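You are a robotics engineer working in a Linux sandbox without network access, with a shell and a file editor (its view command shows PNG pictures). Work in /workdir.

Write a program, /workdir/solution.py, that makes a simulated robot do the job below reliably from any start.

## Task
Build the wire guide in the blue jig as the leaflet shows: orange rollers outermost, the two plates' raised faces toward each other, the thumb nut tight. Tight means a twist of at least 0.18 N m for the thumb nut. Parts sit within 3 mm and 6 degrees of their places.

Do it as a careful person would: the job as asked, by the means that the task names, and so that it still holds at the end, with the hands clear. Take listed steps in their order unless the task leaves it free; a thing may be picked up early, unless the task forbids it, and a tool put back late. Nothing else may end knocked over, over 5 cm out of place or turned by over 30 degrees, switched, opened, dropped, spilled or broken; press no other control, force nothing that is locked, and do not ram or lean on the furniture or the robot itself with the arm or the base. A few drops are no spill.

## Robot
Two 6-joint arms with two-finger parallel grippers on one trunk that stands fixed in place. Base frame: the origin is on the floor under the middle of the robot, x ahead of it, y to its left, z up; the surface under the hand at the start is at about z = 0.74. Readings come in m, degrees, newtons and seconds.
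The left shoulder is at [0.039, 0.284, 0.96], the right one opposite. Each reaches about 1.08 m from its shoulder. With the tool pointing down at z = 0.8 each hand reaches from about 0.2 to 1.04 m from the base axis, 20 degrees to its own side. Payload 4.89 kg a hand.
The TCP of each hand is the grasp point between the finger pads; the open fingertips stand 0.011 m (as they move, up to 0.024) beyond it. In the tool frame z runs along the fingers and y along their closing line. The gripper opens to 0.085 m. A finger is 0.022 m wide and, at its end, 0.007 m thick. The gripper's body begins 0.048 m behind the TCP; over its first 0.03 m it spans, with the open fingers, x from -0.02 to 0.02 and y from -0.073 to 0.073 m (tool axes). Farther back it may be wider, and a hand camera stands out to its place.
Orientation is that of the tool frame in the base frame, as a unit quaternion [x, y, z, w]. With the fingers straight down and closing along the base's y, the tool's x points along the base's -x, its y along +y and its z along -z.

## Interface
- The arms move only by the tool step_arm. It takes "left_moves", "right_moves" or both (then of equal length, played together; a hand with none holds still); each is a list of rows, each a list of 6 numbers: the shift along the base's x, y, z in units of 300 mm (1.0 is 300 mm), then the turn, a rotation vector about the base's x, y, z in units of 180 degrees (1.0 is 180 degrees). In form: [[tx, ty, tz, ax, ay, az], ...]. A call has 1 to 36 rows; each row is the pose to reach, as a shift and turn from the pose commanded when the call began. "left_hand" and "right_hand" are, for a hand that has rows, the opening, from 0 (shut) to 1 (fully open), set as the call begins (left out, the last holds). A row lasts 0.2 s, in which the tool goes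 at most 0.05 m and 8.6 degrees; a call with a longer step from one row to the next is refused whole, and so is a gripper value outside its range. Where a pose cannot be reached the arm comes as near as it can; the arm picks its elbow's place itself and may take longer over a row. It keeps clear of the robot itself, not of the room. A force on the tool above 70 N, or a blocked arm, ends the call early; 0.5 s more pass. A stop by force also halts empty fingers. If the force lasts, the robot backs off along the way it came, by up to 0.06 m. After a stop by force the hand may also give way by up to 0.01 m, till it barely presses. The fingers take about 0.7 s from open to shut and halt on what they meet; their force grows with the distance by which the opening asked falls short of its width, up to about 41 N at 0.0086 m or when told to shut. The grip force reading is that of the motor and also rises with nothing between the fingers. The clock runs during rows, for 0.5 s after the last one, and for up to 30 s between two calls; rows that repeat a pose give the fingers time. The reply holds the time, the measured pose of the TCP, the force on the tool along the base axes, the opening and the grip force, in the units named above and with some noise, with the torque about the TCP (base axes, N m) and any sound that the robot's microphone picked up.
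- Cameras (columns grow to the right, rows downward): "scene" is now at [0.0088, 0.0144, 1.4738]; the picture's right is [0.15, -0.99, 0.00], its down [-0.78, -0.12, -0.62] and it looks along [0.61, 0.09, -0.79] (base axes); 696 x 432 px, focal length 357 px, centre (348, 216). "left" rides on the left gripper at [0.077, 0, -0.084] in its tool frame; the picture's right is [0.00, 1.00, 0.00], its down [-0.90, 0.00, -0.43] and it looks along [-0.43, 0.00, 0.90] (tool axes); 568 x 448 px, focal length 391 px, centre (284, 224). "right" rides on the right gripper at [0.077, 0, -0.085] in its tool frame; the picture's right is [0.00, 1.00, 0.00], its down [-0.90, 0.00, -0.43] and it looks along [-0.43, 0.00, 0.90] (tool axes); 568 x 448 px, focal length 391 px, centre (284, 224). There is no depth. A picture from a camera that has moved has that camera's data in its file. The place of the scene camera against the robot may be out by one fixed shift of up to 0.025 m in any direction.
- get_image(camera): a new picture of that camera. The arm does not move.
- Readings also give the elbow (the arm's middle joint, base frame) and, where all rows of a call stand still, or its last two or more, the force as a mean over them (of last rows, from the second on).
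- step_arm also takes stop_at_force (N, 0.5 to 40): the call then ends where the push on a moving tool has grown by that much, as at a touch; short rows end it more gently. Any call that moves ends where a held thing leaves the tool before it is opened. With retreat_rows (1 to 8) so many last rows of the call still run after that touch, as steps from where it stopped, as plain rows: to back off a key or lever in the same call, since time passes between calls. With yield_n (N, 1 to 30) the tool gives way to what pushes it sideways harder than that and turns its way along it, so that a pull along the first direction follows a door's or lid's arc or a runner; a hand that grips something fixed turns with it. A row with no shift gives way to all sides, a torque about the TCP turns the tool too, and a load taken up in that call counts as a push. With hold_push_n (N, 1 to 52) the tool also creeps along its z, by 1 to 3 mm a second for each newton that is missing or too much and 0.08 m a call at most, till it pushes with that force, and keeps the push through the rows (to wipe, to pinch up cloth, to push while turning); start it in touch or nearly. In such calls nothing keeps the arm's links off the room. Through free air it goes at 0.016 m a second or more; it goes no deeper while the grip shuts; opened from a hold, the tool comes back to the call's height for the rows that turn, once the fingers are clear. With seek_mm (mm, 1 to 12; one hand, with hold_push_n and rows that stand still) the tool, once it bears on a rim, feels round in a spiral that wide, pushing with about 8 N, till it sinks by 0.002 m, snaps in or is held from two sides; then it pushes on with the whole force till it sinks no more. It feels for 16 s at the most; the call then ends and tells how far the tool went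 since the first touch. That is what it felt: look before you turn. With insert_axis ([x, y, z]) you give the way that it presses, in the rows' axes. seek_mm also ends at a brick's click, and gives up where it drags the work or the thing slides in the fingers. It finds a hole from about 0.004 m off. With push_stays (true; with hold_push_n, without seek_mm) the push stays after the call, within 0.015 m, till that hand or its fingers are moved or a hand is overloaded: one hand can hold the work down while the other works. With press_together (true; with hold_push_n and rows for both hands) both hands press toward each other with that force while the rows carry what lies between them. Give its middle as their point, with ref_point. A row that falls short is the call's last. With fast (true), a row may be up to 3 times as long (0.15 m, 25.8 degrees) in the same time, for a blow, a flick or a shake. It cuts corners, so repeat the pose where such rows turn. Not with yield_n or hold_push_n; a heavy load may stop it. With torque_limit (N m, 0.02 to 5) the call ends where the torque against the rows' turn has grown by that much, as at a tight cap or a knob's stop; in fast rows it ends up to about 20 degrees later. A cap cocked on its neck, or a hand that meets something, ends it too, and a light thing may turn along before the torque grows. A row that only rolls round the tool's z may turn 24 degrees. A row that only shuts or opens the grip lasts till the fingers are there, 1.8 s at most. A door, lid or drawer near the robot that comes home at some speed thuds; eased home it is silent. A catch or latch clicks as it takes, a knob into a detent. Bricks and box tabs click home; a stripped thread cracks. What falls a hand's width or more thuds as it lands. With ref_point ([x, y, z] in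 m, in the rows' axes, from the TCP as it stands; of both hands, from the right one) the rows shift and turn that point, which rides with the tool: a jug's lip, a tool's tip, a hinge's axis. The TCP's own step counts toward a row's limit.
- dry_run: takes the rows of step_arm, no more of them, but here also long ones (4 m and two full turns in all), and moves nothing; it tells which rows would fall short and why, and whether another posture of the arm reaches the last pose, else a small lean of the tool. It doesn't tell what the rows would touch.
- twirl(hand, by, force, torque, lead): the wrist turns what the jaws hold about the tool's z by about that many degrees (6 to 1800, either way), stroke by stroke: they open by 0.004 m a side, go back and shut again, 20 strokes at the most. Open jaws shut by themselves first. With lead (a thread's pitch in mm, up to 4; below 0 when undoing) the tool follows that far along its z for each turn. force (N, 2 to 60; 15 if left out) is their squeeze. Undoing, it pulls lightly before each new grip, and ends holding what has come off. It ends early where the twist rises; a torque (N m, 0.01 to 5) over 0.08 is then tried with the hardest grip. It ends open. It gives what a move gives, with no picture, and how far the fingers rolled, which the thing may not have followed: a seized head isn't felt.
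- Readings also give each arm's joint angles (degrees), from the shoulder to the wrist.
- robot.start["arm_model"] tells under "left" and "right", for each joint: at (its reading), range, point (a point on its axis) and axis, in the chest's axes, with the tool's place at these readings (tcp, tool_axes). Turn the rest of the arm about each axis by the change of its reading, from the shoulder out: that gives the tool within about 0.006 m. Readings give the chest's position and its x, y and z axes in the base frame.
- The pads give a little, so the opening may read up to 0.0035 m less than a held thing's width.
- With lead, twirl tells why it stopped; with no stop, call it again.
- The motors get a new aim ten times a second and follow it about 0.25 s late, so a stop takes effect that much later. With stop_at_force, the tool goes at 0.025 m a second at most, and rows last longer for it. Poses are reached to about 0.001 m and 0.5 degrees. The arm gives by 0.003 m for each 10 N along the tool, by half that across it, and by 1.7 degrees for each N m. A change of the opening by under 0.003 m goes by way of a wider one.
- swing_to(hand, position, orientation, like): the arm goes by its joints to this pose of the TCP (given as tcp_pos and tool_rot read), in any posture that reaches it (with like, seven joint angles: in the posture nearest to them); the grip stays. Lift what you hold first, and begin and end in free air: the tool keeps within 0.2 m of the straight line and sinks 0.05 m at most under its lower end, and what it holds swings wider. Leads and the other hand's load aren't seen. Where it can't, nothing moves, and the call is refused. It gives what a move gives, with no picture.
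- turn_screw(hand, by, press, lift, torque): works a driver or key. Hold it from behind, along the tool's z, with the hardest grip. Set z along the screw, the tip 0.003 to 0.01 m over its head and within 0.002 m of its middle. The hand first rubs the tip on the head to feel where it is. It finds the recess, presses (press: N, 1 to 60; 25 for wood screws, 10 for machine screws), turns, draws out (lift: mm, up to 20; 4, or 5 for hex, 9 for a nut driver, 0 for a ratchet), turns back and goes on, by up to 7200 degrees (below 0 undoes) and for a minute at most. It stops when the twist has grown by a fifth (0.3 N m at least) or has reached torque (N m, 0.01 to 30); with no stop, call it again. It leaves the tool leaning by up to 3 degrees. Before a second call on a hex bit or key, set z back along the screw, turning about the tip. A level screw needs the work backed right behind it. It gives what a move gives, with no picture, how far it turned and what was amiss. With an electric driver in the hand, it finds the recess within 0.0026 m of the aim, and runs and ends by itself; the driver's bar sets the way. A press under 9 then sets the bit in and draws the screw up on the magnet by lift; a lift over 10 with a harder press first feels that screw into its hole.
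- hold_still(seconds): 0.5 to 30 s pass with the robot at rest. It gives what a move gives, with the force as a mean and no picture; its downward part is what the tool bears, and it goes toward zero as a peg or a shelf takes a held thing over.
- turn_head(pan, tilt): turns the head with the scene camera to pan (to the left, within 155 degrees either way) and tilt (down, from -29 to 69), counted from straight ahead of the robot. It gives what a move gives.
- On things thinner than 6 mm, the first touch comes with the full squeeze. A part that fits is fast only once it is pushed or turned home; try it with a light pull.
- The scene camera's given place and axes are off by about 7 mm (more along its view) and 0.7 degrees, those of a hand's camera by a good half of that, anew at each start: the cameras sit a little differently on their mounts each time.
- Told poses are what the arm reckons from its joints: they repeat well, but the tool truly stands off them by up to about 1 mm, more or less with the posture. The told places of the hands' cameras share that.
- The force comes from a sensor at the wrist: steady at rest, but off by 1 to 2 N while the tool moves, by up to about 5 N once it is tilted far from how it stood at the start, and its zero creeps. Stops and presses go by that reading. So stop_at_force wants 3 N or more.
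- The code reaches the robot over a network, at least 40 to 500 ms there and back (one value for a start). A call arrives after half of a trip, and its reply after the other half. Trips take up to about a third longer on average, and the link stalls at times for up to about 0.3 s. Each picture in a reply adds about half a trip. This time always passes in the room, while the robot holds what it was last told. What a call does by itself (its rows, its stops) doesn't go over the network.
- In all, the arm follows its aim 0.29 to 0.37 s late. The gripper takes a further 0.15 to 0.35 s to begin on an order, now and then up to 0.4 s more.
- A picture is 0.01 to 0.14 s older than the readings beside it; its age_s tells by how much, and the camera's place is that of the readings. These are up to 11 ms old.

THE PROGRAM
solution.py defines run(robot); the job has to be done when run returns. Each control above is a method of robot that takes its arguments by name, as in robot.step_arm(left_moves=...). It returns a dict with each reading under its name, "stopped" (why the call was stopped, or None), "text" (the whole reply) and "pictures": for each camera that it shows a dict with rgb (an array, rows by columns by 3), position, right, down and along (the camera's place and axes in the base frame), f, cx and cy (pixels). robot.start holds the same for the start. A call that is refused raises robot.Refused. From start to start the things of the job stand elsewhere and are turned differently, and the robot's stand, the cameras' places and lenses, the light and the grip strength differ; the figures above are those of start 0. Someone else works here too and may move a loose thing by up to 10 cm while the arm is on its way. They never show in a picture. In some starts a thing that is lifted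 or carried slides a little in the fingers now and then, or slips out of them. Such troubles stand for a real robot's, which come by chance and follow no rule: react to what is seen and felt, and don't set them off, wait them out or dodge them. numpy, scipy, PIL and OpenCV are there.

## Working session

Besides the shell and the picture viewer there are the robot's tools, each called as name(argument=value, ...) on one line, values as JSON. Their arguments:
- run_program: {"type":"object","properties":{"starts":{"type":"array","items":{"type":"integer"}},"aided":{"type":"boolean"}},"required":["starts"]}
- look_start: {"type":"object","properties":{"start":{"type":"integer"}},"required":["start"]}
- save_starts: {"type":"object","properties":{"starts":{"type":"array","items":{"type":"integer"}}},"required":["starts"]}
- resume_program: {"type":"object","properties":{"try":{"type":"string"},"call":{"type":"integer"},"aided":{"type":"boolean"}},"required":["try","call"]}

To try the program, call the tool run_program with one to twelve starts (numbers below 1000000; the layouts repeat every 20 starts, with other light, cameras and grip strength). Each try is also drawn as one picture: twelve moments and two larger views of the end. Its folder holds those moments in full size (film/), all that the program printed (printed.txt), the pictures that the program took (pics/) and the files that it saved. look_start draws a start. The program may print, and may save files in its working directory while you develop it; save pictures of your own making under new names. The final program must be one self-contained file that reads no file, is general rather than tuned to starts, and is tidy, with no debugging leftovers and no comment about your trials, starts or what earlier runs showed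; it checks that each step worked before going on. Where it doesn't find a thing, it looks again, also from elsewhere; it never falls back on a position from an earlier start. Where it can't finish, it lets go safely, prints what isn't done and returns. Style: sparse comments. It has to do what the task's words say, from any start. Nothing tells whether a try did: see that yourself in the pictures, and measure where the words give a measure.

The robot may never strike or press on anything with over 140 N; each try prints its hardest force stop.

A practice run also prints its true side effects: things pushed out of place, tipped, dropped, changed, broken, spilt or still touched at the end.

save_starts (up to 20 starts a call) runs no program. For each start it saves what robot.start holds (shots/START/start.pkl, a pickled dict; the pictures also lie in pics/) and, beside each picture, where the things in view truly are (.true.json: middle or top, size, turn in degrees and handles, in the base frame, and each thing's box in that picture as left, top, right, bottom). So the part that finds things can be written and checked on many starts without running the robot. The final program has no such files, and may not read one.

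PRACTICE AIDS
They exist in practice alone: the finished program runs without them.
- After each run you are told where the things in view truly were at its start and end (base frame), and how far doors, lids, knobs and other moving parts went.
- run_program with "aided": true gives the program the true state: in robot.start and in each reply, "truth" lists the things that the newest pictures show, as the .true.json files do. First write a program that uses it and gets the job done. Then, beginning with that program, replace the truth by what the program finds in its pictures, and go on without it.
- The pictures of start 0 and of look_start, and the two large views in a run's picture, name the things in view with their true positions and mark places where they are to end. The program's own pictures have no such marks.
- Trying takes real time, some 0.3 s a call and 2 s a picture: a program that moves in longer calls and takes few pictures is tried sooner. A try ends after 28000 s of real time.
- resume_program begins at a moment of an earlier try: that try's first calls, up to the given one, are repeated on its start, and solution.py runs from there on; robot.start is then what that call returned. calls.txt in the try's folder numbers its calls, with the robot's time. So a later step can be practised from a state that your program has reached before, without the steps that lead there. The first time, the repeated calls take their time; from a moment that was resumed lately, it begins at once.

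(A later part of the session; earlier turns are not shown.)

View /workdir/tmp/m.png

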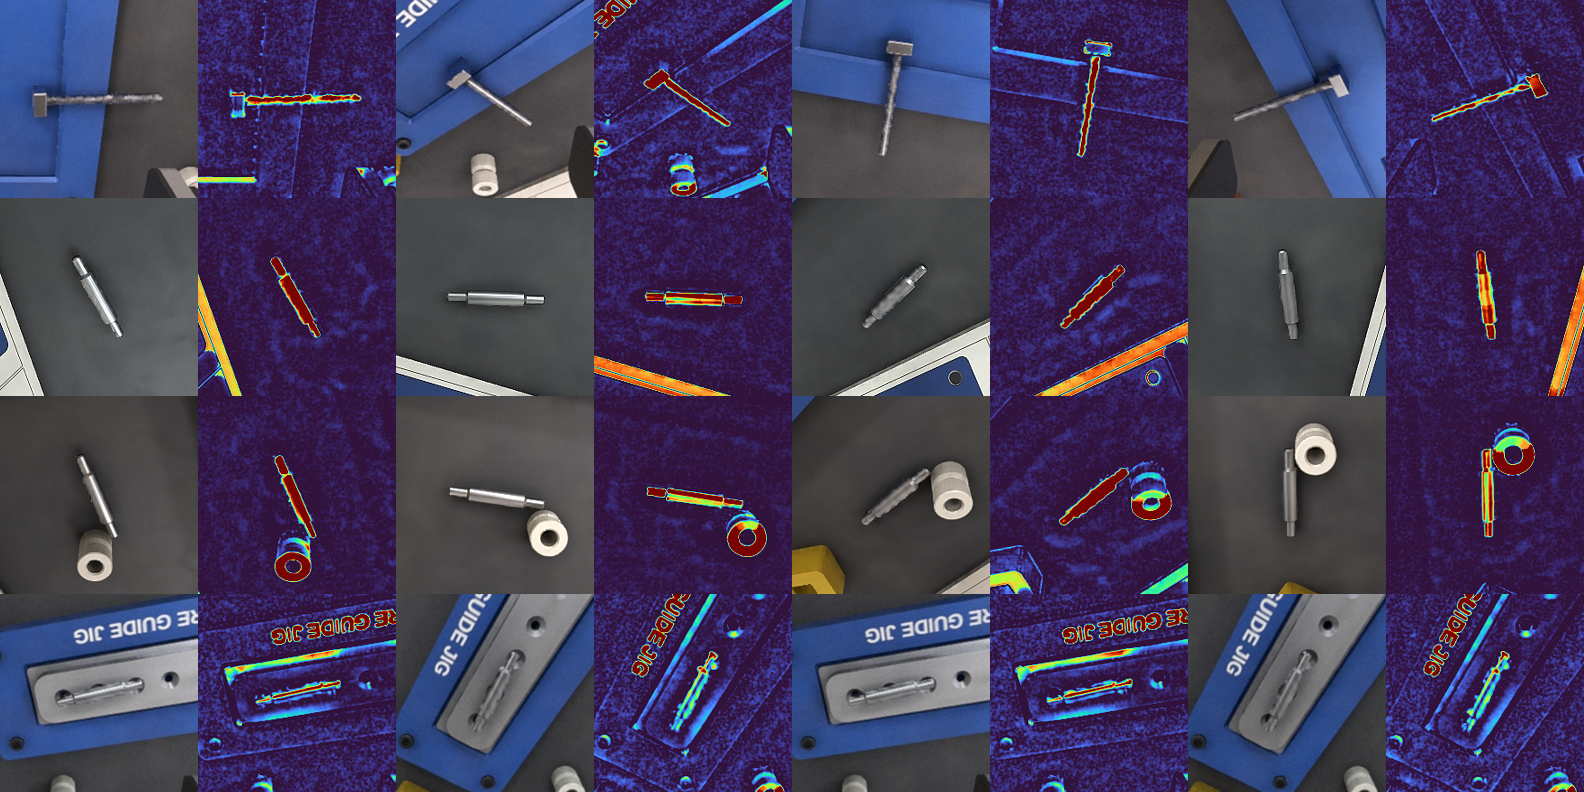

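```bash
cd /workdir; wc -l src/*.py; cat build.sh; cat src/a_geo.py src/b_parts.py src/c_gripper.py
```

```text
  164 src/a_geo.py
   76 src/b_parts.py
   56 src/c_gripper.py
  305 src/d_vision.py
   94 src/e_hand.py
   62 src/f_grasps.py
  211 src/g_cell.py
  287 src/h_job.py
   97 src/z_dev.py
 1352 total
#!/bin/bash
# usage: build.sh final | build.sh dev "python settings"
cd /workdir
if [ "$1" = final ]; then cat src/[a-y]_*.py > solution.py
else { cat src/[a-y]_*.py; echo; echo "DROPS, DROP_CHANCE, DROP_AT, DROP_TILT, SEED, TWIRL = (), 1, (0, 1), (30, 60), 0, False"; echo "$2"; cat src/z_dev.py; } > solution.py; fi
python3 -c "import ast;ast.parse(open('solution.py').read())" && wc -l solution.py
"""Builds the wire guide in the blue jig: bolt, plate, pins, rollers, spacer, plate, thumb nut."""
from collections import namedtuple
from functools import lru_cache
from itertools import product

import cv2
import numpy as np
from scipy.optimize import least_squares
from scipy.spatial import ConvexHull
from scipy.spatial.transform import Rotation as Rot

MM = 0.001
TABLE = 0.74


# ---------------------------------------------------------------- poses

def pose(xyz=(0, 0, 0), rot=None):
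    T = np.eye(4)
    T[:3, 3] = xyz
    if rot is not None:
        T[:3, :3] = rot
    return T


def turn(axis, degrees):
    return Rot.from_euler(axis, degrees, degrees=True).as_matrix()


def flat(x, y, z, yaw=0.0):
    return pose((x, y, z), turn('z', yaw))


def twist(v):
    """Pose from a shift in mm and a rotation vector in degrees."""
    return pose(np.asarray(v[:3]) * MM, Rot.from_rotvec(np.radians(v[3:])).as_matrix())


def raised(T, dz):
    return pose((0, 0, dz)) @ T


def apply(T, P):
    return np.asarray(P) @ T[:3, :3].T + T[:3, 3]


def inv(T):
    return pose(-T[:3, :3].T @ T[:3, 3], T[:3, :3].T)


def yaw_of(T):
    return np.degrees(np.arctan2(T[1, 0], T[0, 0]))


def tilt_of(T):
    return np.degrees(np.arccos(np.clip(T[2, 2], -1, 1)))


def wrap(degrees):
    return (degrees + 180) % 360 - 180


FLIP = pose(rot=turn('x', 180))


# ---------------------------------------------------------------- shapes

class Shape:
    """A rectangle (half sides `core`) grown by a radius that varies with z; all in mm."""

    def __init__(self, profile, at=(0, 0), core=(0, 0), cut=False, rims=None):
        self.z, self.r = np.array(profile, float).T * MM
        self.at, self.core, self.cut = np.array(at) * MM, np.array(core) * MM, cut
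        self.rims = range(len(profile)) if rims is None else rims

    def distance(self, P):
        d, z = np.abs(P[..., :2] - self.at) - self.core, P[..., 2]
        side = np.hypot(np.maximum(d[..., 0], 0), np.maximum(d[..., 1], 0)) + np.minimum(d.max(axis=-1), 0)
        side -= np.interp(z, self.z, self.r)
        if self.cut:
            return np.maximum(side, self.z[0] - z) if self.z[0] > 0 else side
        return np.maximum(side, np.maximum(self.z[0] - z, z - self.z[-1]))

    def rim(self, k):
        """Points and tangents round the k-th level."""
        r, P, N = self.r[k], [], []
        count = 3 if self.core.any() else int(np.clip(r / (0.6 * MM), 2, 10))
        for q, (sx, sy) in enumerate([(1, 1), (-1, 1), (-1, -1), (1, -1)]):
            a = (q + (np.arange(count) + 0.5) / count) * np.pi / 2
            corner = self.core * (sx, sy)
            N.append(np.c_[np.cos(a), np.sin(a)])
            P.append(corner + r * N[-1])
            side = self.core * (-sy, sx) - corner
            steps = int(round(np.abs(side).sum() / (2.5 * MM)))
            if steps:
                N.append(np.tile([np.cos((q + 1) * np.pi / 2), np.sin((q + 1) * np.pi / 2)], (steps, 1)))
                P.append(corner + r * N[-1] + side * ((np.arange(steps) + 0.5) / steps)[:, None])
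        P, N = np.vstack(P) + self.at, np.vstack(N)
        return np.c_[P, np.full(len(P), self.z[k])], np.c_[-N[:, 1], N[:, 0], np.zeros(len(N))]

    def flanks(self, eye):
        """The outline of the round walls as seen from eye."""
        P, d = [np.zeros((0, 3))], eye[:2] - self.at
        for k in range(len(self.z) - 1):
            r, steps = self.r[k], int((self.z[k + 1] - self.z[k]) / (1.2 * MM))
            if self.cut or self.core.any() or r != self.r[k + 1] or steps < 2 or np.hypot(*d) < 1.5 * r:
                continue
            z = np.linspace(self.z[k], self.z[k + 1], steps + 2)[1:-1]
            for sign in (-1, 1):
                a = np.arctan2(d[1], d[0]) + sign * np.arccos(r / np.hypot(*d))
                P.append(np.c_[np.tile(self.at + r * np.array([np.cos(a), np.sin(a)]), (steps, 1)), z])
        P = np.vstack(P)
        return P, np.tile([0.0, 0.0, 1.0], (len(P), 1))


class Model:
    """Shapes joined and cut. `points` lie on its edges, `hull` on its outside, `body` in it and `halo` round it."""

    def __init__(self, *shapes):
        self.shapes = shapes
        self.points, self.tangents = map(np.vstack, zip(*[s.rim(k) for s in shapes for k in s.rims]))
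        self.hull = np.vstack([s.rim(k)[0] for s in shapes if not s.cut for k in range(len(s.z))])
        low, high = self.hull.min(axis=0), self.hull.max(axis=0)
        self.middle, self.height = (low + high) / 2, high[2]
        P = np.random.default_rng(0).uniform(low - 0.01, high + 0.01, (20000, 3))
        self.body = P[self.distance(P) < 0][:160]
        self.halo = P[np.min([s.distance(P) for s in shapes if not s.cut], axis=0) > 6 * MM][:60]

    def distance(self, P):
        d = np.full(P.shape[:-1], np.inf)
        for s in self.shapes:
            d = np.maximum(d, -s.distance(P)) if s.cut else np.minimum(d, s.distance(P))
        return d

    def edges(self, eye):
        return map(np.vstack, zip((self.points, self.tangents), *[s.flanks(eye) for s in self.shapes]))


class Easel:
    """The leaflet: a sheet that rises backward from its foot at y = 0, solid underneath."""

    def __init__(self, half, depth, height):
        self.half, self.slope = half * MM, np.array([0, depth, height]) * MM
        x, s = np.linspace(-self.half, self.half, 60), np.linspace(0, 1, 40)
        self.hull = np.vstack([self.on_sheet(x, 0), self.on_sheet(x, 1)] + [self.on_sheet(e, s) for e in x[[0, -1]]])
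        self.hull = np.vstack([self.hull, self.hull * (1, 1, 0)])
        self.middle, self.height = self.slope / 2, self.slope[2]

    def on_sheet(self, x, s):
        return np.reshape(x, (-1, 1)) * np.array([1.0, 0, 0]) + np.reshape(s, (-1, 1)) * self.slope

    def distance(self, P):
        normal = np.cross((1, 0, 0), self.slope) / np.linalg.norm(self.slope)
        return np.max([P @ normal, np.abs(P[..., 0]) - self.half, P[..., 1] - self.slope[1], P[..., 2] - self.height], axis=0)


RAY = np.r_[np.arange(0.3, 4, 0.4), np.arange(4, 30, 1.0), np.arange(30, 90, 2.0)] * MM


def hidden(P, eye, model, T, margin=-0.1 * MM):
    d = eye - P
    d /= np.linalg.norm(d, axis=1, keepdims=True)
    return (model.distance(apply(inv(T), P[:, None] + d[:, None] * RAY[:, None])) < margin).any(axis=1)


# ---------------------------------------------------------------- the things of the job (mm)

HOLES = (-8, 12, 34, 55)
BOLT_AT = -40.4
STAND_HOLES = (-40, 0, 40, 80)
STAND_POCKET = -80

# width: across the place where it is gripped; tip: how far above its foot the fingertips end
Kind = namedtuple('Kind', 'name colour model width tip', defaults=(0, 0))

LEAFLET = Kind('leaflet', 'paper', Easel(212, 190, 267))
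JIG = Kind('jig', 'blue', Model(
    Shape([(0, 6), (20, 6)], core=(99, 36)),
    Shape([(16, 0.3), (18, 0.3), (20, 2.3)], core=(74.1, 19.1), cut=True, rims=[2]),
    Shape([(10, 0.3), (16, 0.3)], at=(BOLT_AT, 0), core=(6, 6), cut=True, rims=[]),
    *[Shape([(20, 4.85), (22.5, 4.85)], at=(x, y)) for x in (-91.9, 91.9) for y in (-30, 30)]))
POCKET = Model(Shape([(15, 0.3), (16, 0.3)], at=(BOLT_AT, 0), core=(6, 6), rims=[1]))
LETTERING = np.array([(x, y, 20) for x in (-47, 47) for y in (-35, -26)]) * MM
STAND = Kind('axle stand', 'yellow', Model(
    Shape([(0, 4.4), (20, 4.4)], core=(93.6, 13.6)),
    Shape([(12, 0.3), (19, 0.3), (20, 1.4)], at=(STAND_POCKET, 0), core=(6, 6), cut=True, rims=[2]),
    *[Shape([(4, 4.3), (19, 4.3), (20, 5.35)], at=(x, 0), cut=True, rims=[2]) for x in STAND_HOLES]))
PLATE = Kind('rail plate', 'pale', Model(
    Shape([(0, 2), (4, 2)], core=(72, 17)),
    Shape([(4, 9.4), (12, 9.4)], core=(61.6, 6.2)),
    Shape([(0, 3.1), (0.4, 2.75), (9, 2.75), (12, 5.55)], at=(BOLT_AT, 0), core=(10.6, 0), cut=True, rims=[1, 2, 3]),
    *[Shape([(0, 3), (0.4, 2.6), (9.1, 2.6), (12, 5.4)], at=(x, 0), cut=True, rims=[1, 2, 3]) for x in HOLES]), 31.2, 5.5)
BOLT = Kind('bolt', 'pale', Model(
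    Shape([(0, 0.3), (4.8, 0.3)], core=(5.55, 5.55)),
    Shape([(4.8, 2.45), (61.5, 2.45), (62.5, 1.5)], rims=[1, 2])), 4.9, 38)
PIN = Kind('axle pin', 'pale', Model(
    Shape([(0, 1.8), (0.7, 2.4), (9.4, 2.4), (11, 3.95), (39, 3.95), (40.6, 2.4), (49.3, 2.4), (50, 1.8)],
          rims=[1, 3, 4, 5, 6])), 7.9, 22)
ORANGE = Kind('orange roller', 'orange', Model(
    Shape([(0, 8.5), (0.5, 9), (9.5, 9), (12, 7.4), (14.5, 9), (23.5, 9), (24, 8.5)], rims=[1, 2, 4, 5]),
    Shape([(0, 4.9), (0.9, 4.2), (23.1, 4.2), (24, 4.9)], cut=True)), 18, 5)
WHITE = ORANGE._replace(name='white roller', colour='pale')
SPACER = Kind('spacer', 'red', Model(
    Shape([(0, 12.4), (0.5, 12.9), (25.5, 12.9), (26, 12.4)], rims=[1, 2]),
    Shape([(0, 4), (1.3, 2.8), (24.7, 2.8), (26, 4)], cut=True)), 25.8, 5)
NUT = Kind('thumb nut', 'yellow', Model(
    Shape([(0, 7.45), (5.6, 7.45)]),
    Shape([(5.6, 13.5), (15, 13.5), (16, 12.6)], rims=[0, 1]),
    Shape([(0, 3.4), (0.8, 2.6), (15.2, 2.6), (16, 3.4)], cut=True, rims=[0, 2, 3])), 26.4, 4)
STANDING = (PLATE, ORANGE, SPACER, NUT, WHITE)
SLOTS = [(BOLT, flat(STAND_POCKET * MM, 0, 12 * MM))] + [(PIN, flat(x * MM, 0, 4 * MM)) for x in STAND_HOLES]

# x, z: the place in the jig; entry: how far the part goes down over or into what takes it
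Step = namedtuple('Step', 'name kind x z entry flipped', defaults=(False,))
STEPS = [Step('bolt', BOLT, BOLT_AT, 10, 6),
         Step('lower plate', PLATE, 0, 16, 57),
         *[Step(f'pin {k + 1}', PIN, HOLES[k], 16, 12) for k in (3, 2, 1, 0)],
         *[Step(f'roller {k + 1}', ORANGE if k in (0, 3) else WHITE, HOLES[k], 28, 38) for k in (3, 2, 1, 0)],
         Step('spacer', SPACER, BOLT_AT, 28, 45),
         Step('upper plate', PLATE, 0, 66, 19, True),
         Step('thumb nut', NUT, BOLT_AT, 70.4, 3)]
NUT_SEAT = 66
THREAD_PITCH = 0.8
NUT_TORQUE = 0.25


class Thing:
    """slot: its pose in the axle stand, if it is there; sure: whether its pose is known well enough to grasp it."""

    def __init__(self, kind, T, slot=None, sure=True):
        self.kind, self.model, self.T, self.slot, self.sure = kind, kind.model, T, slot, sure

    @property
    def centre(self):
        return apply(self.T, self.model.middle)

    @property
    def hull(self):
        return apply(self.T, self.model.hull)


# ---------------------------------------------------------------- the gripper's shape

DOWN = pose(rot=turn('y', 180))


def hand_pose(xyz, yaw, lean=0.0):
    """Fingers down, the camera looking toward yaw; lean tips the fingers that way too."""
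    return pose(xyz, turn('z', yaw) @ turn('y', -lean)) @ DOWN


def hand_yaw(T):
    return np.degrees(np.arctan2(-T[0, 1], T[1, 1]))


def tip_reach(opening):
    return float(np.interp(opening, [0, 0.021, 0.042, 0.064, 0.085], [24, 24, 22.2, 17.8, 11])) * MM


def finger_boxes(opening):
    """Boxes (x0, x1, y0, y1, z0, z1) round the fingers, in mm in the tool frame."""
    half, tip = opening / MM / 2, tip_reach(opening) / MM
    parts = [(11, half, half + 7.5, tip - 38, tip), (7, half + 7, half + 13, tip - 40, tip - 11),
             (19, half + 2, half + 20, -70, tip - 37), (14, half + 20, max(half + 36, 52), -70, tip - 41)]
    return [(-x, x, *sorted((s * y0, s * y1)), z0, z1) for x, y0, y1, z0, z1 in parts for s in (-1, 1)]


@lru_cache(64)
def hand_points(opening):
    """Points on the fingers, the palm, the camera and the wrist."""
    body = [(-20, 20, -70, 70, -78, -48), (-42, 42, -50, 50, -170, -78), (40, 105, -25, 25, -115, -62),
            (-55, 55, -55, 55, -300, -170)]
    points = []
    for box in finger_boxes(opening) + body:
        step = 3 if box[5] > 0 else 5 if box[5] > -60 else 8 if box[5] > -100 else 20
        axes = [np.linspace(a, b, int(np.ceil((b - a) / step)) + 1) for a, b in zip(box[::2], box[1::2])]
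        P = np.stack(np.meshgrid(*axes), -1).reshape(-1, 3)
        points.append(P[((P == P.min(axis=0)) | (P == P.max(axis=0))).any(axis=1)])
    return np.vstack(points) * MM


def gaps(poses, points, things):
    """For each pose, how far the points that ride with it stay from the things and the table."""
    boxes = [(t, inv(t.T), t.hull.min(axis=0) - 0.02, t.hull.max(axis=0) + 0.02) for t in things]
    out = []
    for T in poses:
        P = apply(T, points)
        low, high = P.min(axis=0), P.max(axis=0)
        gap = min(0.02, low[2] - TABLE)
        for thing, back, a, b in boxes:
            if (a < high).all() and (b > low).all():
                near = P[((P > a) & (P < b)).all(axis=1)]
                gap = thing.model.distance(apply(back, near)).min(initial=gap)
        out.append(gap)
    return np.array(out)
```

```bash
cd /workdir; cat src/d_vision.py
```

```text
# ---------------------------------------------------------------- seeing

# share: the part of the model's visible edges that the pictures show; merit also grows with their number
Fit = namedtuple('Fit', 'T share merit')

HUES = {'red': (-2, 14), 'orange': (22.5, 10.5), 'yellow': (48, 15), 'blue': (220, 30)}


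class View:
    """A picture of a hand's camera. Its clues tell by colour: 1 for it, -1 against, 0 for hidden or explained."""

    def __init__(self, picture, tool, mount, opening):
        self.soft = cv2.GaussianBlur(picture['rgb'].astype(np.float32), (0, 0), 0.7)
        self.f, self.centre = picture['f'], np.array([picture['cx'], picture['cy']]) - 0.5
        self.picture, self.tool, self.opening, self.T = picture, tool, opening, tool @ mount
        fingers = [np.stack(np.meshgrid(*np.reshape(box, (3, 2)) * MM), -1).reshape(-1, 3) for box in finger_boxes(opening)]
        self.fingers = np.max([self.outline(apply(tool, P), 0) for P in fingers], axis=0)
        self.finger_gap = cv2.distanceTransform(1 - self.fingers, cv2.DIST_L2, 3)
        gx, gy = (cv2.Sobel(self.soft, cv2.CV_32F, *d) / 4 for d in ((1, 0), (0, 1)))
        xx, xy, yy = (gx * gx).sum(axis=2), (gx * gy).sum(axis=2), (gy * gy).sum(axis=2)
        self.grain = cv2.GaussianBlur(np.dstack([xx - yy, 2 * xy]) / (xx + yy + 400)[..., None], (0, 0), 1)
        self.sort_colours()

    @property
    def eye(self):
        return self.T[:3, 3]

    def remounted(self, mount):
        return View(self.picture, self.tool, mount, self.opening)

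    def project(self, P):
        Q = apply(inv(self.T), P)
        return self.centre + self.f * Q[..., :2] / np.maximum(Q[..., 2:], 0.01)

    def on_plane(self, uv, z):
        d = np.c_[(uv - self.centre) / self.f, np.ones(len(uv))] @ self.T[:3, :3].T
        return self.eye + d * (z - self.eye[2]) / np.minimum(d[:, 2:], -1e-3)

    def sample(self, image, uv):
        uv = uv.astype(np.float32)
        return cv2.remap(image, uv[..., 0], uv[..., 1], cv2.INTER_LINEAR)

    def outline(self, P, grow):
        mask = np.zeros(self.soft.shape[:2], np.uint8)
        P = P[(P - self.eye) @ self.T[:3, 2] > 0.01]
        if len(P) > 2:
            cv2.fillConvexPoly(mask, cv2.convexHull(np.round(self.project(P)).astype(np.int32)), 1)
        return cv2.dilate(mask, np.ones((2 * grow + 1,) * 2, np.uint8))

    def sort_colours(self):
        free = self.finger_gap > 14
        sat = cv2.cvtColor(self.soft, cv2.COLOR_RGB2HSV)[..., 1]
        balanced = self.soft / np.median(self.soft[free & (sat <= max(0.3, np.quantile(sat[free], 0.1)))], axis=0)
        hue, sat, _ = cv2.split(cv2.cvtColor(balanced, cv2.COLOR_RGB2HSV))
        masks = {name: (sat > 0.4) & (np.abs(wrap(hue - middle)) < half) for name, (middle, half) in HUES.items()}
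        light, size = balanced.min(axis=2), int(0.07 * self.f / (self.eye[2] - TABLE))
        ground = cv2.GaussianBlur(np.where(sat > 0.3, 1, light), (0, 0), 2.5) + 9 * ~free
        ground = cv2.morphologyEx(ground.astype(np.float32), cv2.MORPH_OPEN, np.ones((size, size), np.uint8))
        masks['pale'] = (sat < 0.4) & (light > 1.35 * np.maximum(ground, 0.8))
        self.clues = {name: cv2.GaussianBlur(2 * mask.astype(np.float32) - 1, (0, 0), 1) * free for name, mask in masks.items()}

    def explain(self, things):
        for thing in things:
            covered = {thing.kind.colour: thing.hull, 'pale': thing.hull}
            if thing.kind is JIG:
                covered['pale'] = apply(thing.T, LETTERING)
            if thing.kind is LEAFLET:
                covered = dict.fromkeys(self.clues, thing.hull)
            for colour, P in covered.items():
                self.clues[colour] *= 1 - self.outline(P, 4)

    def table_points(self):
        """Points round the largest even patch, which is the table top."""
        blurred = cv2.GaussianBlur(self.soft.mean(axis=2), (0, 0), 2)
        even = (np.hypot(*np.gradient(blurred)) < 2.5) & (self.finger_gap > 14)
        _, labels, stats, _ = cv2.connectedComponentsWithStats(cv2.erode(even.astype(np.uint8), np.ones((5, 5), np.uint8)))
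        patch = np.argwhere(labels == 1 + stats[1:, cv2.CC_STAT_AREA].argmax())[:, ::-1]
        return self.on_plane(cv2.convexHull(patch.astype(np.int32))[:, 0], TABLE)[:, :2]

    def corners(self, thing):
        """The outermost pixels of the patch of the thing's colour."""
        _, labels = cv2.connectedComponents((self.clues[thing.kind.colour] > 0).astype(np.uint8))
        overlap = np.bincount(labels[self.outline(thing.hull, 0) > 0], minlength=labels.max() + 1)
        patch = np.argwhere((labels > 0) & (overlap[labels] > 200))[:, ::-1]
        return patch[ConvexHull(patch).vertices] if len(patch) else np.zeros((0, 2))

    def outside(self, pixels, P):
        """How far the pixels lie outside the outline of the points P."""
        sides = ConvexHull(self.project(P)).equations
        return (pixels @ sides[:, :2].T + sides[:, 2]).max(axis=1)

    def visible_edges(self, model, T, others=(), margin=12):
        P, tangents = model.edges(apply(inv(T), self.eye))
        Q = apply(T, P)
        ok = self.sample(self.finger_gap, self.project(Q)[None])[0] > margin
        for other, at in [(model, T)] + [(t.model, t.T) for t in others]:
            ok[ok] = ~hidden(Q[ok], self.eye, other, at)
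        return P[ok], tangents[ok]

    def find_edges(self, P, tangents, reach):
        """For each point: the normal in the picture, the nearest strong edge along it and its strength."""
        uv = self.project(P)
        t = self.project(P + 1e-4 * tangents) - uv
        t /= np.linalg.norm(t, axis=1, keepdims=True) + 1e-9
        n = np.c_[-t[:, 1], t[:, 0]]
        s = np.arange(-reach - 1, reach + 1.01, 0.5)
        line = uv[:, None] + n[:, None] * s[:, None]
        profile = sum(self.sample(self.soft, line + k * t[:, None]) for k in (-1, 0, 1)) / 3
        g = np.linalg.norm(profile[:, 2:] - profile[:, :-2], axis=2)
        left, mid, right, s = g[:, :-2], g[:, 1:-1], g[:, 2:], s[2:-2]
        rank = np.where((mid >= left) & (mid > right), np.sqrt(mid) * np.exp(-0.5 * (s / (0.8 * reach)) ** 2), 0)
        i, k = np.arange(len(P)), rank.argmax(axis=1)
        a, b, c = left[i, k], mid[i, k], right[i, k]
        shift = s[k] + 0.25 * np.clip((c - a) / np.maximum(2 * b - a - c, 1e-6), -1, 1)
        return n, uv + n * shift[:, None], np.where(rank[i, k] > 0, b, 0)


def solve(views, model, place, spread, reaches=(3, 2, 2, 1.5), **sight):
    """Finds x so that the model at place(x, view) lies on the edges. Also returns how well each edge point is met."""
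    spread = np.asarray(spread, float)
    x, free = np.zeros(len(spread)), np.flatnonzero(spread)
    edges = [(view, *view.visible_edges(model, place(x, view), **sight)) for view in views]
    for reach in reaches:
        H, b, met = np.diag(1 / spread[free] ** 2), x[free] / spread[free] ** 2, []
        for view, P, tangents in edges:
            if len(P) < 8:
                continue
            T = place(x, view)
            n, target, strength = view.find_edges(apply(T, P), tangents @ T[:3, :3].T, reach)
            r, *nudged = [((view.project(apply(place(at, view), P)) - target) * n).sum(axis=1)
                          for at in [x, *(x + 0.01 * np.eye(len(x))[free])]]
            J = (np.array(nudged) - r) / 0.01
            w = np.clip((strength - 4) / 16, 0, 1) / (1 + (r / (0.35 * reach)) ** 2)
            H, b = H + (J * w) @ J.T, b + (J * w) @ r
            met.extend(np.exp(-0.5 * (r / 0.6) ** 2) * np.clip(strength / 30, 0, 1))
        x[free] -= np.linalg.solve(H, b)
    return x, np.array(met or [0.0])


def align_camera(views, mount, thing, others):
    """The camera's true mount and the thing's pose that agree best with all the views, and the share of edges met."""
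    place = lambda x, view: view.T @ inv(view.tool @ mount @ twist(x[:6])) @ thing.T @ twist(x[6:])
    spread, block = np.array([5, 5, 5, 1, 1, 1, 9, 9, 0.05, 0.01, 0.01, 3]), thing.model.shapes[0]
    hull, corners = np.vstack([block.rim(k)[0] for k in block.rims]), [view.corners(thing) for view in views]
    misses = lambda x: np.concatenate([x / spread] + [v.outside(c, apply(place(x, v), hull)) for v, c in zip(views, corners)])
    rough = least_squares(misses, np.zeros(12), loss='soft_l1', x_scale=spread, ftol=1e-4).x
    x, met = solve(views, thing.model, lambda x, view: place(rough + x, view), spread, (5, 4, 3, 2, 2, 1.5), others=others)
    return mount @ twist((rough + x)[:6]), thing.T @ twist((rough + x)[6:]), (met > 0.2).mean()


def place_all(poses, P):
    return P @ poses[:, :3, :3].transpose(0, 2, 1) + poses[:, None, :3, 3]


def climb(score, starts, spread, middle, rounds=40, axes=np.eye(3)):
    """Improves each of the poses by random steps about `middle`. Returns them and their scores, best first."""
    rng, poses = np.random.default_rng(0), np.array(starts)
    best = score(poses)
    for scale in np.geomspace(1, 0.08, rounds):
        step, trial = rng.normal(size=(len(poses), 6)) * spread * scale, poses.copy()
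        trial[:, :3, :3] = Rot.from_rotvec(np.radians(step[:, 3:] @ axes.T)).as_matrix() @ poses[:, :3, :3]
        trial[:, :3, 3] += (poses[:, :3, :3] - trial[:, :3, :3]) @ middle + step[:, :3] @ axes.T * MM
        new = score(trial)
        poses[new > best], best = trial[new > best], np.maximum(new, best)
    order = np.argsort(-best)
    return poses[order], best[order]


def fit(views, model, T, spread, axes=np.eye(3), **sight):
    """Lays the model on the edges near T; spread tells how far it may shift (mm) and turn (degrees) along `axes`."""
    edges = []
    for view in views:
        P, tangents = (a[::1 + len(a) // 200] for a in view.visible_edges(model, T, **sight))
        du, dv = (view.project(apply(T, P + 1e-4 * tangents)) - view.project(apply(T, P))).T
        if len(P):
            edges.append((view, P, np.c_[np.cos(2 * np.arctan2(du, -dv)), np.sin(2 * np.arctan2(du, -dv))]))
    if not edges:
        return Fit(T, 0.0, 0.0)
    along = lambda poses: sum((v.sample(v.grain, v.project(place_all(poses, P))) * n).sum(axis=(1, 2)) for v, P, n in edges)
    T = climb(along, [T] * 40, np.multiply(spread, 0.7), model.middle, 30, axes)[0][0]
    frame = pose(apply(T, model.middle), axes)
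    place = lambda x, view=None: frame @ twist(x) @ inv(frame) @ T
    x, met = solve(views, model, place, spread, **sight)
    return Fit(place(x), (met > 0.2).mean(), (met - 0.25).sum())


def best_fit(fits):
    return max(fits, key=lambda f: f.merit)


def support(views, colour, poses, P, weight=1.0):
    """For each pose, the mean clue under the points P, in each view."""
    Q = place_all(poses, P)
    return np.array([(view.sample(view.clues[colour], view.project(Q)) * weight).mean(axis=1) for view in views])


def match(views, kind, starts, spread):
    """Moves the starts onto patches of the kind's colour and size; of a plate only the upper face is bright."""
    P = kind.model.body * (1, 1, 0) + (0, 0, kind.model.height) if kind is PLATE else kind.model.body
    spill = lambda poses: np.maximum(support(views, kind.colour, poses, kind.model.halo), 0)
    return climb(lambda poses: (support(views, kind.colour, poses, P) - spill(poses)).sum(axis=0), starts, spread, kind.model.middle)


def find_leaflet(views):
    """Its foot is a bright edge of the right length that ends on dark table at both sides."""
    values = [view.soft.mean(axis=2) for view in views]
    dark, bright = np.quantile(values, [0.5, 0.97])
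    for view, value in zip(views, values):
        paper = np.clip((value - (dark + bright) / 2) * 4 / (bright - dark), -1, 1)
        view.clues['paper'] = (cv2.GaussianBlur(paper, (0, 0), 1.5) * (view.finger_gap > 14)).astype(np.float32)
    sheet = LEAFLET.model
    x, s = np.linspace(-1, 1, 40) * (sheet.half - 0.006), np.linspace(0.015, 0.15, 12)
    inside = np.vstack([sheet.on_sheet(x, 0.012), sheet.on_sheet(x[0], s), sheet.on_sheet(x[-1], s)])
    outside = inside + np.repeat([(0, -0.008, -0.003), (-0.011, 0, 0), (0.011, 0, 0)], [40, 12, 12], axis=0)
    P, weight = np.vstack([inside, outside]), np.repeat([1, -1], len(inside))
    rng = np.random.default_rng(0)
    edge = np.vstack([v.on_plane(np.argwhere(np.diff(v.clues['paper'], axis=0) > 0.3)[:, ::-1], TABLE) for v in views])
    if not len(edge):
        return None
    starts = np.array([flat(*p, rng.uniform(-135, -45)) for p in rng.choice(edge, 6000)])
    rate = lambda poses: support(views, 'paper', poses, P, weight).sum(axis=0)
    poses, scores = climb(rate, starts[np.argsort(-rate(starts))[:60]], [6, 40, 0, 0, 0, 2], np.zeros(3), 120)
    return Thing(LEAFLET, poses[0]) if scores[0] > 0.5 else None


def blobs(views, kind, z, allowed):
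    """Places at height z where a patch of the kind's colour is large enough to be part of it."""
    size = np.sort(np.ptp(kind.model.hull, axis=0))
    places = []
    for view in views:
        _, _, stats, centres = cv2.connectedComponentsWithStats((view.clues[kind.colour] > 0.3).astype(np.uint8))
        P = view.on_plane(centres[1:], z)
        area = stats[1:, cv2.CC_STAT_AREA] * (np.linalg.norm(P - view.eye, axis=1) / view.f) ** 2
        places += [p for p in P[area > 0.08 * size[1] * size[2]] if allowed(p)]
    return places


def turned(kind, T, A):
    """The pose T turned by A about the thing's middle."""
    return T @ pose(kind.model.middle) @ A @ pose(-kind.model.middle)


def twins(kind, T):
    """Poses that cover about the same pixels as T."""
    turns = [np.eye(4), flat(0, 0, 0, 180)] if kind in (JIG, STAND, PLATE) else [np.eye(4)]
    if kind in (PLATE, NUT, BOLT):
        turns += [A @ FLIP for A in turns]
    return [turned(kind, T, A) for A in turns]


def find(views, kind, allowed):
    """The things of a kind that stand on the table, surest first; marks them as explained."""
    found, long = [], kind in (JIG, STAND, PLATE)
    for _ in range(4):
        places = blobs(views, kind, TABLE + kind.model.height / 2, allowed)
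        if not places:
            break
        starts = [flat(x, y, TABLE, yaw) for x, y, _ in places for yaw in range(0, 180, 12 if long else 45)]
        poses, scores = match(views, kind, starts, [15, 15, 0, 0, 0, 8] if long else [5, 5, 0, 0, 0, 0])
        if scores[0] < 0.4:
            break
        best = best_fit(fit(views, kind.model, T, [3, 3, 0, 0, 0, 2 * long]) for T in twins(kind, poses[0]))
        found.append((best.share * min(scores[0], 1.5), Thing(kind, best.T, sure=best.share > 0.5 and scores[0] > 0.7)))
        for view in views:
            view.explain([found[-1][1]])
    return [thing for _, thing in sorted(found, key=lambda f: -f[0])]


def recognise(views, kind, allowed, others):
    """Finds a part that may lie in any way, also on top of other things."""
    places = [p for z in (0.006, 0.026) for p in blobs(views, kind, TABLE + z, allowed)]
    if not places:
        return None
    ways = [turn('z', yaw) @ turn('y', 0 if kind is PLATE else 90) for yaw in range(0, 360, 15)]
    if kind in (ORANGE, WHITE, SPACER, NUT):
        ways += [np.eye(3), turn('x', 180)] * 4
    starts = np.array([pose(p - R @ kind.model.middle, R) for p in places for R in ways])
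    poses, scores = match(views, kind, starts, [5, 5, 4, 5, 5, 10])
    scores = scores * [allowed(apply(T, kind.model.middle)) for T in poses]
    if scores.max() < 0.2:
        return None
    distinct = []
    for T in poses[scores > 0.7 * scores.max()]:
        if len(distinct) < 6 and all(np.abs(T - U)[:3, 2 * (kind is not PLATE)].max() > 0.25 or
                                     np.linalg.norm(T[:3, 3] - U[:3, 3]) > 0.01 for U in distinct):
            distinct.append(T)
    starts = [U for T in distinct for U in twins(kind, T)]
    if kind is BOLT:
        starts = [T @ flat(0, 0, 0, spin) for T in starts for spin in (0, 30, 60)]
    best = best_fit(fit(views, kind.model, T, [2, 2, 2, 6, 6, 6], others=others) for T in starts)
    return fit(views, kind.model, best.T, [1, 1, 1, 3, 3, 3], others=others)


def settled(kind, T):
    """A pose that is close to resting on the table is put right on it."""
    if apply(T, kind.model.hull)[:, 2].min() > TABLE + 2.5 * MM:
        return T
    axis, middle = T[:3, 2], apply(T, kind.model.middle)
    rests = [np.array([0, 0, np.sign(axis[2])])] + [axis * (1, 1, 0)] * (kind not in (BOLT, PLATE))
    rest = max(rests, key=lambda r: r @ axis)
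    if rest @ axis > np.cos(np.radians(5 if kind is PLATE else 8)) ** 2:
        T = pose(middle, Rot.from_rotvec(np.cross(axis, rest)).as_matrix()) @ pose(-middle) @ T
    return raised(T, TABLE - apply(T, kind.model.hull)[:, 2].min())
```

```bash
cd /workdir; cat src/e_hand.py src/f_grasps.py
```

```text
# ---------------------------------------------------------------- moving

class Trouble(Exception):
    """Something went otherwise than planned; a new look may mend it."""


class Failure(Exception):
    """The job can't be finished."""


def between(A, B, step, degrees=8):
    """Poses from A to B; the yaw takes the way that never passes 180 degrees."""
    ya, yb = hand_yaw(A), hand_yaw(B)
    Ra = turn('z', -ya) @ A[:3, :3]
    tip = Rot.from_matrix(turn('z', -yb) @ B[:3, :3] @ Ra.T).as_rotvec()
    count = int(max(1, np.ceil(np.linalg.norm(B[:3, 3] - A[:3, 3]) / step),
                    np.ceil(np.hypot(yb - ya, np.degrees(np.linalg.norm(tip))) / degrees)))
    return [pose(A[:3, 3] + s * (B[:3, 3] - A[:3, 3]), turn('z', ya + s * (yb - ya)) @ Rot.from_rotvec(s * tip).as_matrix() @ Ra)
            for s in np.arange(1, count + 1) / count]


class Hand:
    def __init__(self, robot, side):
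        self.robot, self.side = robot, side
        self.sign = 1 if side == 'left' else -1
        self.base = np.array(robot.start['arm_model'][side]['point'][0][:2])
        self.part, self.held, self.width, self.way = None, None, 0.0, []
        self.read(robot.start)
        picture = robot.start['pictures'][side]
        u, _, vt = np.linalg.svd(np.c_[picture['right'], picture['down'], picture['along']])
        self.mount, self.calibrated = inv(self.T) @ pose(picture['position'], u @ vt), False

    def read(self, reply):
        self.T = pose(reply[f'{self.side}_tcp_pos'], Rot.from_quat(reply[f'{self.side}_tool_rot']).as_matrix())
        self.opening = reply[f'{self.side}_opening']
        if self.part:
            self.part.T = self.T @ self.held
            self.way, name = [self.way[0], self.part.centre], self.part.kind.name
            if self.opening < 1.5 * MM or 'left the tool' in (reply['stopped'] or ''):
                self.part = None
                raise Trouble(f'the {name} slipped out')
            if abs(self.opening - self.width) > 2 * MM:
                self.width = self.opening
                raise Trouble(f'the {name} shifted in the fingers')
        return reply['stopped']

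    def rows(self, poses):
        turns = [Rot.from_matrix(T[:3, :3] @ self.T[:3, :3].T).as_rotvec() / np.pi for T in poses]
        shifts = [(T[:3, 3] - self.T[:3, 3]) / 0.3 for T in poses]
        return {f'{self.side}_moves': np.c_[shifts, turns].tolist()}

    def play(self, poses, opening=None, **options):
        if opening is not None:
            options[f'{self.side}_hand'] = float(np.clip(opening / 0.085, 0, 1))
        return self.read(self.robot.step_arm(**self.rows(poses), **options))

    def move(self, *goals, step=0.045, opening=None):
        poses = [T for A, B in zip((self.T,) + goals, goals) for T in between(A, B, step)] + [goals[-1]]
        size = 36 if np.ptp([hand_yaw(T) for T in [self.T] + poses]) < 160 else 20
        for k in range(0, len(poses), size):
            stopped = self.play(poses[k:k + size], None if k else opening)
            if stopped:
                raise Trouble(f'the {self.side} arm was stopped: {stopped}')
        if np.linalg.norm(self.T[:3, 3] - goals[-1][:3, 3]) > 8 * MM:
            raise Trouble(f'the {self.side} arm fell short')

    def feel(self, goal, step, force):
        """Goes straight down to the goal, or till it touches something."""
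        height = self.T[2, 3] - goal[2, 3]
        return self.play(between(raised(goal, height), goal, max(step, height / 35)), stop_at_force=force)

    def grip(self, opening):
        self.play([self.T] * 3, opening)

    def release(self, opening):
        self.part, self.way = None, []
        self.grip(opening)

    def look(self):
        return View(self.robot.get_image(camera=self.side)['pictures'][self.side], self.T, self.mount, self.opening)

    def points(self, opening):
        P = hand_points(round(opening, 3))
        return np.vstack([P, apply(self.held, self.part.model.hull)]) if self.part else P

    def near_enough(self, T):
        wrist = T[:2, 3] - 0.242 * T[:2, 2]
        return -155 < self.sign * hand_yaw(T) < 135 and 0.28 < np.linalg.norm(wrist - self.base) < 0.905

    def reaches(self, T):
        poses = between(self.T, raised(T, 0.06), 0.3, 25) + [T]
        return 'every row is in reach' in self.robot.dry_run(**self.rows(poses))['text']


# ---------------------------------------------------------------- grasps

Grasp = namedtuple('Grasp', 'T width cost')
STEEPEST, FLATTEST = 28, -62


def right_way_up(part):
    """The part's pose with its z upward, if it looks the same from both ends."""
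    alike = part.kind in (PIN, ORANGE, WHITE, SPACER)
    return turned(part.kind, part.T, FLIP) if alike and part.T[2, 2] < 0 else part.T


def standing_grasps(part, leans):
    """From above, the fingers on both sides of a part that stands on one of its ends."""
    kind, T, width, tip = part.kind, part.T, part.kind.width, part.kind.tip
    if T[2, 2] < 0:
        T = turned(kind, T, FLIP)
        width, tip = (38, 3) if kind is PLATE else (width, tip)
    places = (0, -20, 20) if kind is PLATE else (0,)
    for spin in range(0, 360, {PLATE: 180, BOLT: 90}.get(kind, 6)):
        for lean in leans:
            height = tip + 10 * np.cos(np.radians(lean)) + 11 * np.sin(np.radians(abs(lean)))
            for x in places:
                G = T @ hand_pose((x * MM, 0, height * MM), spin, lean) @ pose((0, 0, 10 * MM - tip_reach(width * MM)))
                yield Grasp(G, width * MM, abs(lean) / 10 + abs(x) / 10)


def corner_grasp(part, foot, axis, yaw, lean, along, beyond):
    """The fingers' lowest corner lies `along` the axis from the foot and `beyond` it (mm)."""
    R = hand_pose((0, 0, 0), yaw, lean)[:3, :3]
    corner = foot + (axis * along + np.cross(R[:, 1], axis) * -beyond) * MM
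    return pose(corner - R @ (11 * MM, 0, tip_reach(part.kind.width * MM)), R)


def turning_grasps(part):
    """Grasps from which a turn about the closing line stands the part up, or lays it down if it is on its head."""
    kind, tilt = part.kind, tilt_of(part.T)
    if tilt > 165:
        T = turned(kind, part.T, FLIP)
        for yaw in range(-150, 150, 10):
            yield Grasp(corner_grasp(part, T[:3, 3], T[:3, 2], yaw, STEEPEST, 3, 9), kind.width * MM, 0)
        return
    for T in [part.T] + [turned(kind, part.T, FLIP)] * (kind not in (BOLT, NUT)):
        tilt, axis = tilt_of(T), T[:3, 2]
        if tilt < 96:
            lean = STEEPEST * min(tilt, 90) / 90
            along = {PIN: 15, BOLT: 12}.get(kind, 3) + 22 * np.sin(np.radians(tilt - lean))
            for beyond in (11, 8, 5.5, 3):
                G = corner_grasp(part, T[:3, 3], axis, np.degrees(np.arctan2(-axis[1], -axis[0])), lean, along, beyond)
                yield Grasp(G, kind.width * MM, 1 - beyond / 11)


def lying_grasps(part):
    """From above, at any angle to a lying part; best right across it, else from end to end."""
    heading, hull = np.degrees(np.arctan2(part.T[1, 2], part.T[0, 2])), part.hull - part.centre
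    for spin, shift, lean, beyond in product(range(0, 360, 15), (0, -4, 4, -8.5, 8.5), (0, 14, 26), (8, 5.5, 3)):
        R = hand_pose((0, 0, 0), heading + spin, lean)[:3, :3]
        width, skew = np.ptp(hull @ R[:, 1]), abs(wrap(4 * spin)) / 4
        tip = part.centre + turn('z', heading + spin) @ (shift * MM, 0, (11 * np.sin(np.radians(lean)) - beyond) * MM)
        cost = 1 - beyond / 8 + abs(shift) / 6 + lean / 10 + skew / 8 + 2 * (45 < spin % 180 < 135)
        yield Grasp(pose(tip, R) @ pose((0, 0, -tip_reach(width))), width, cost)
```

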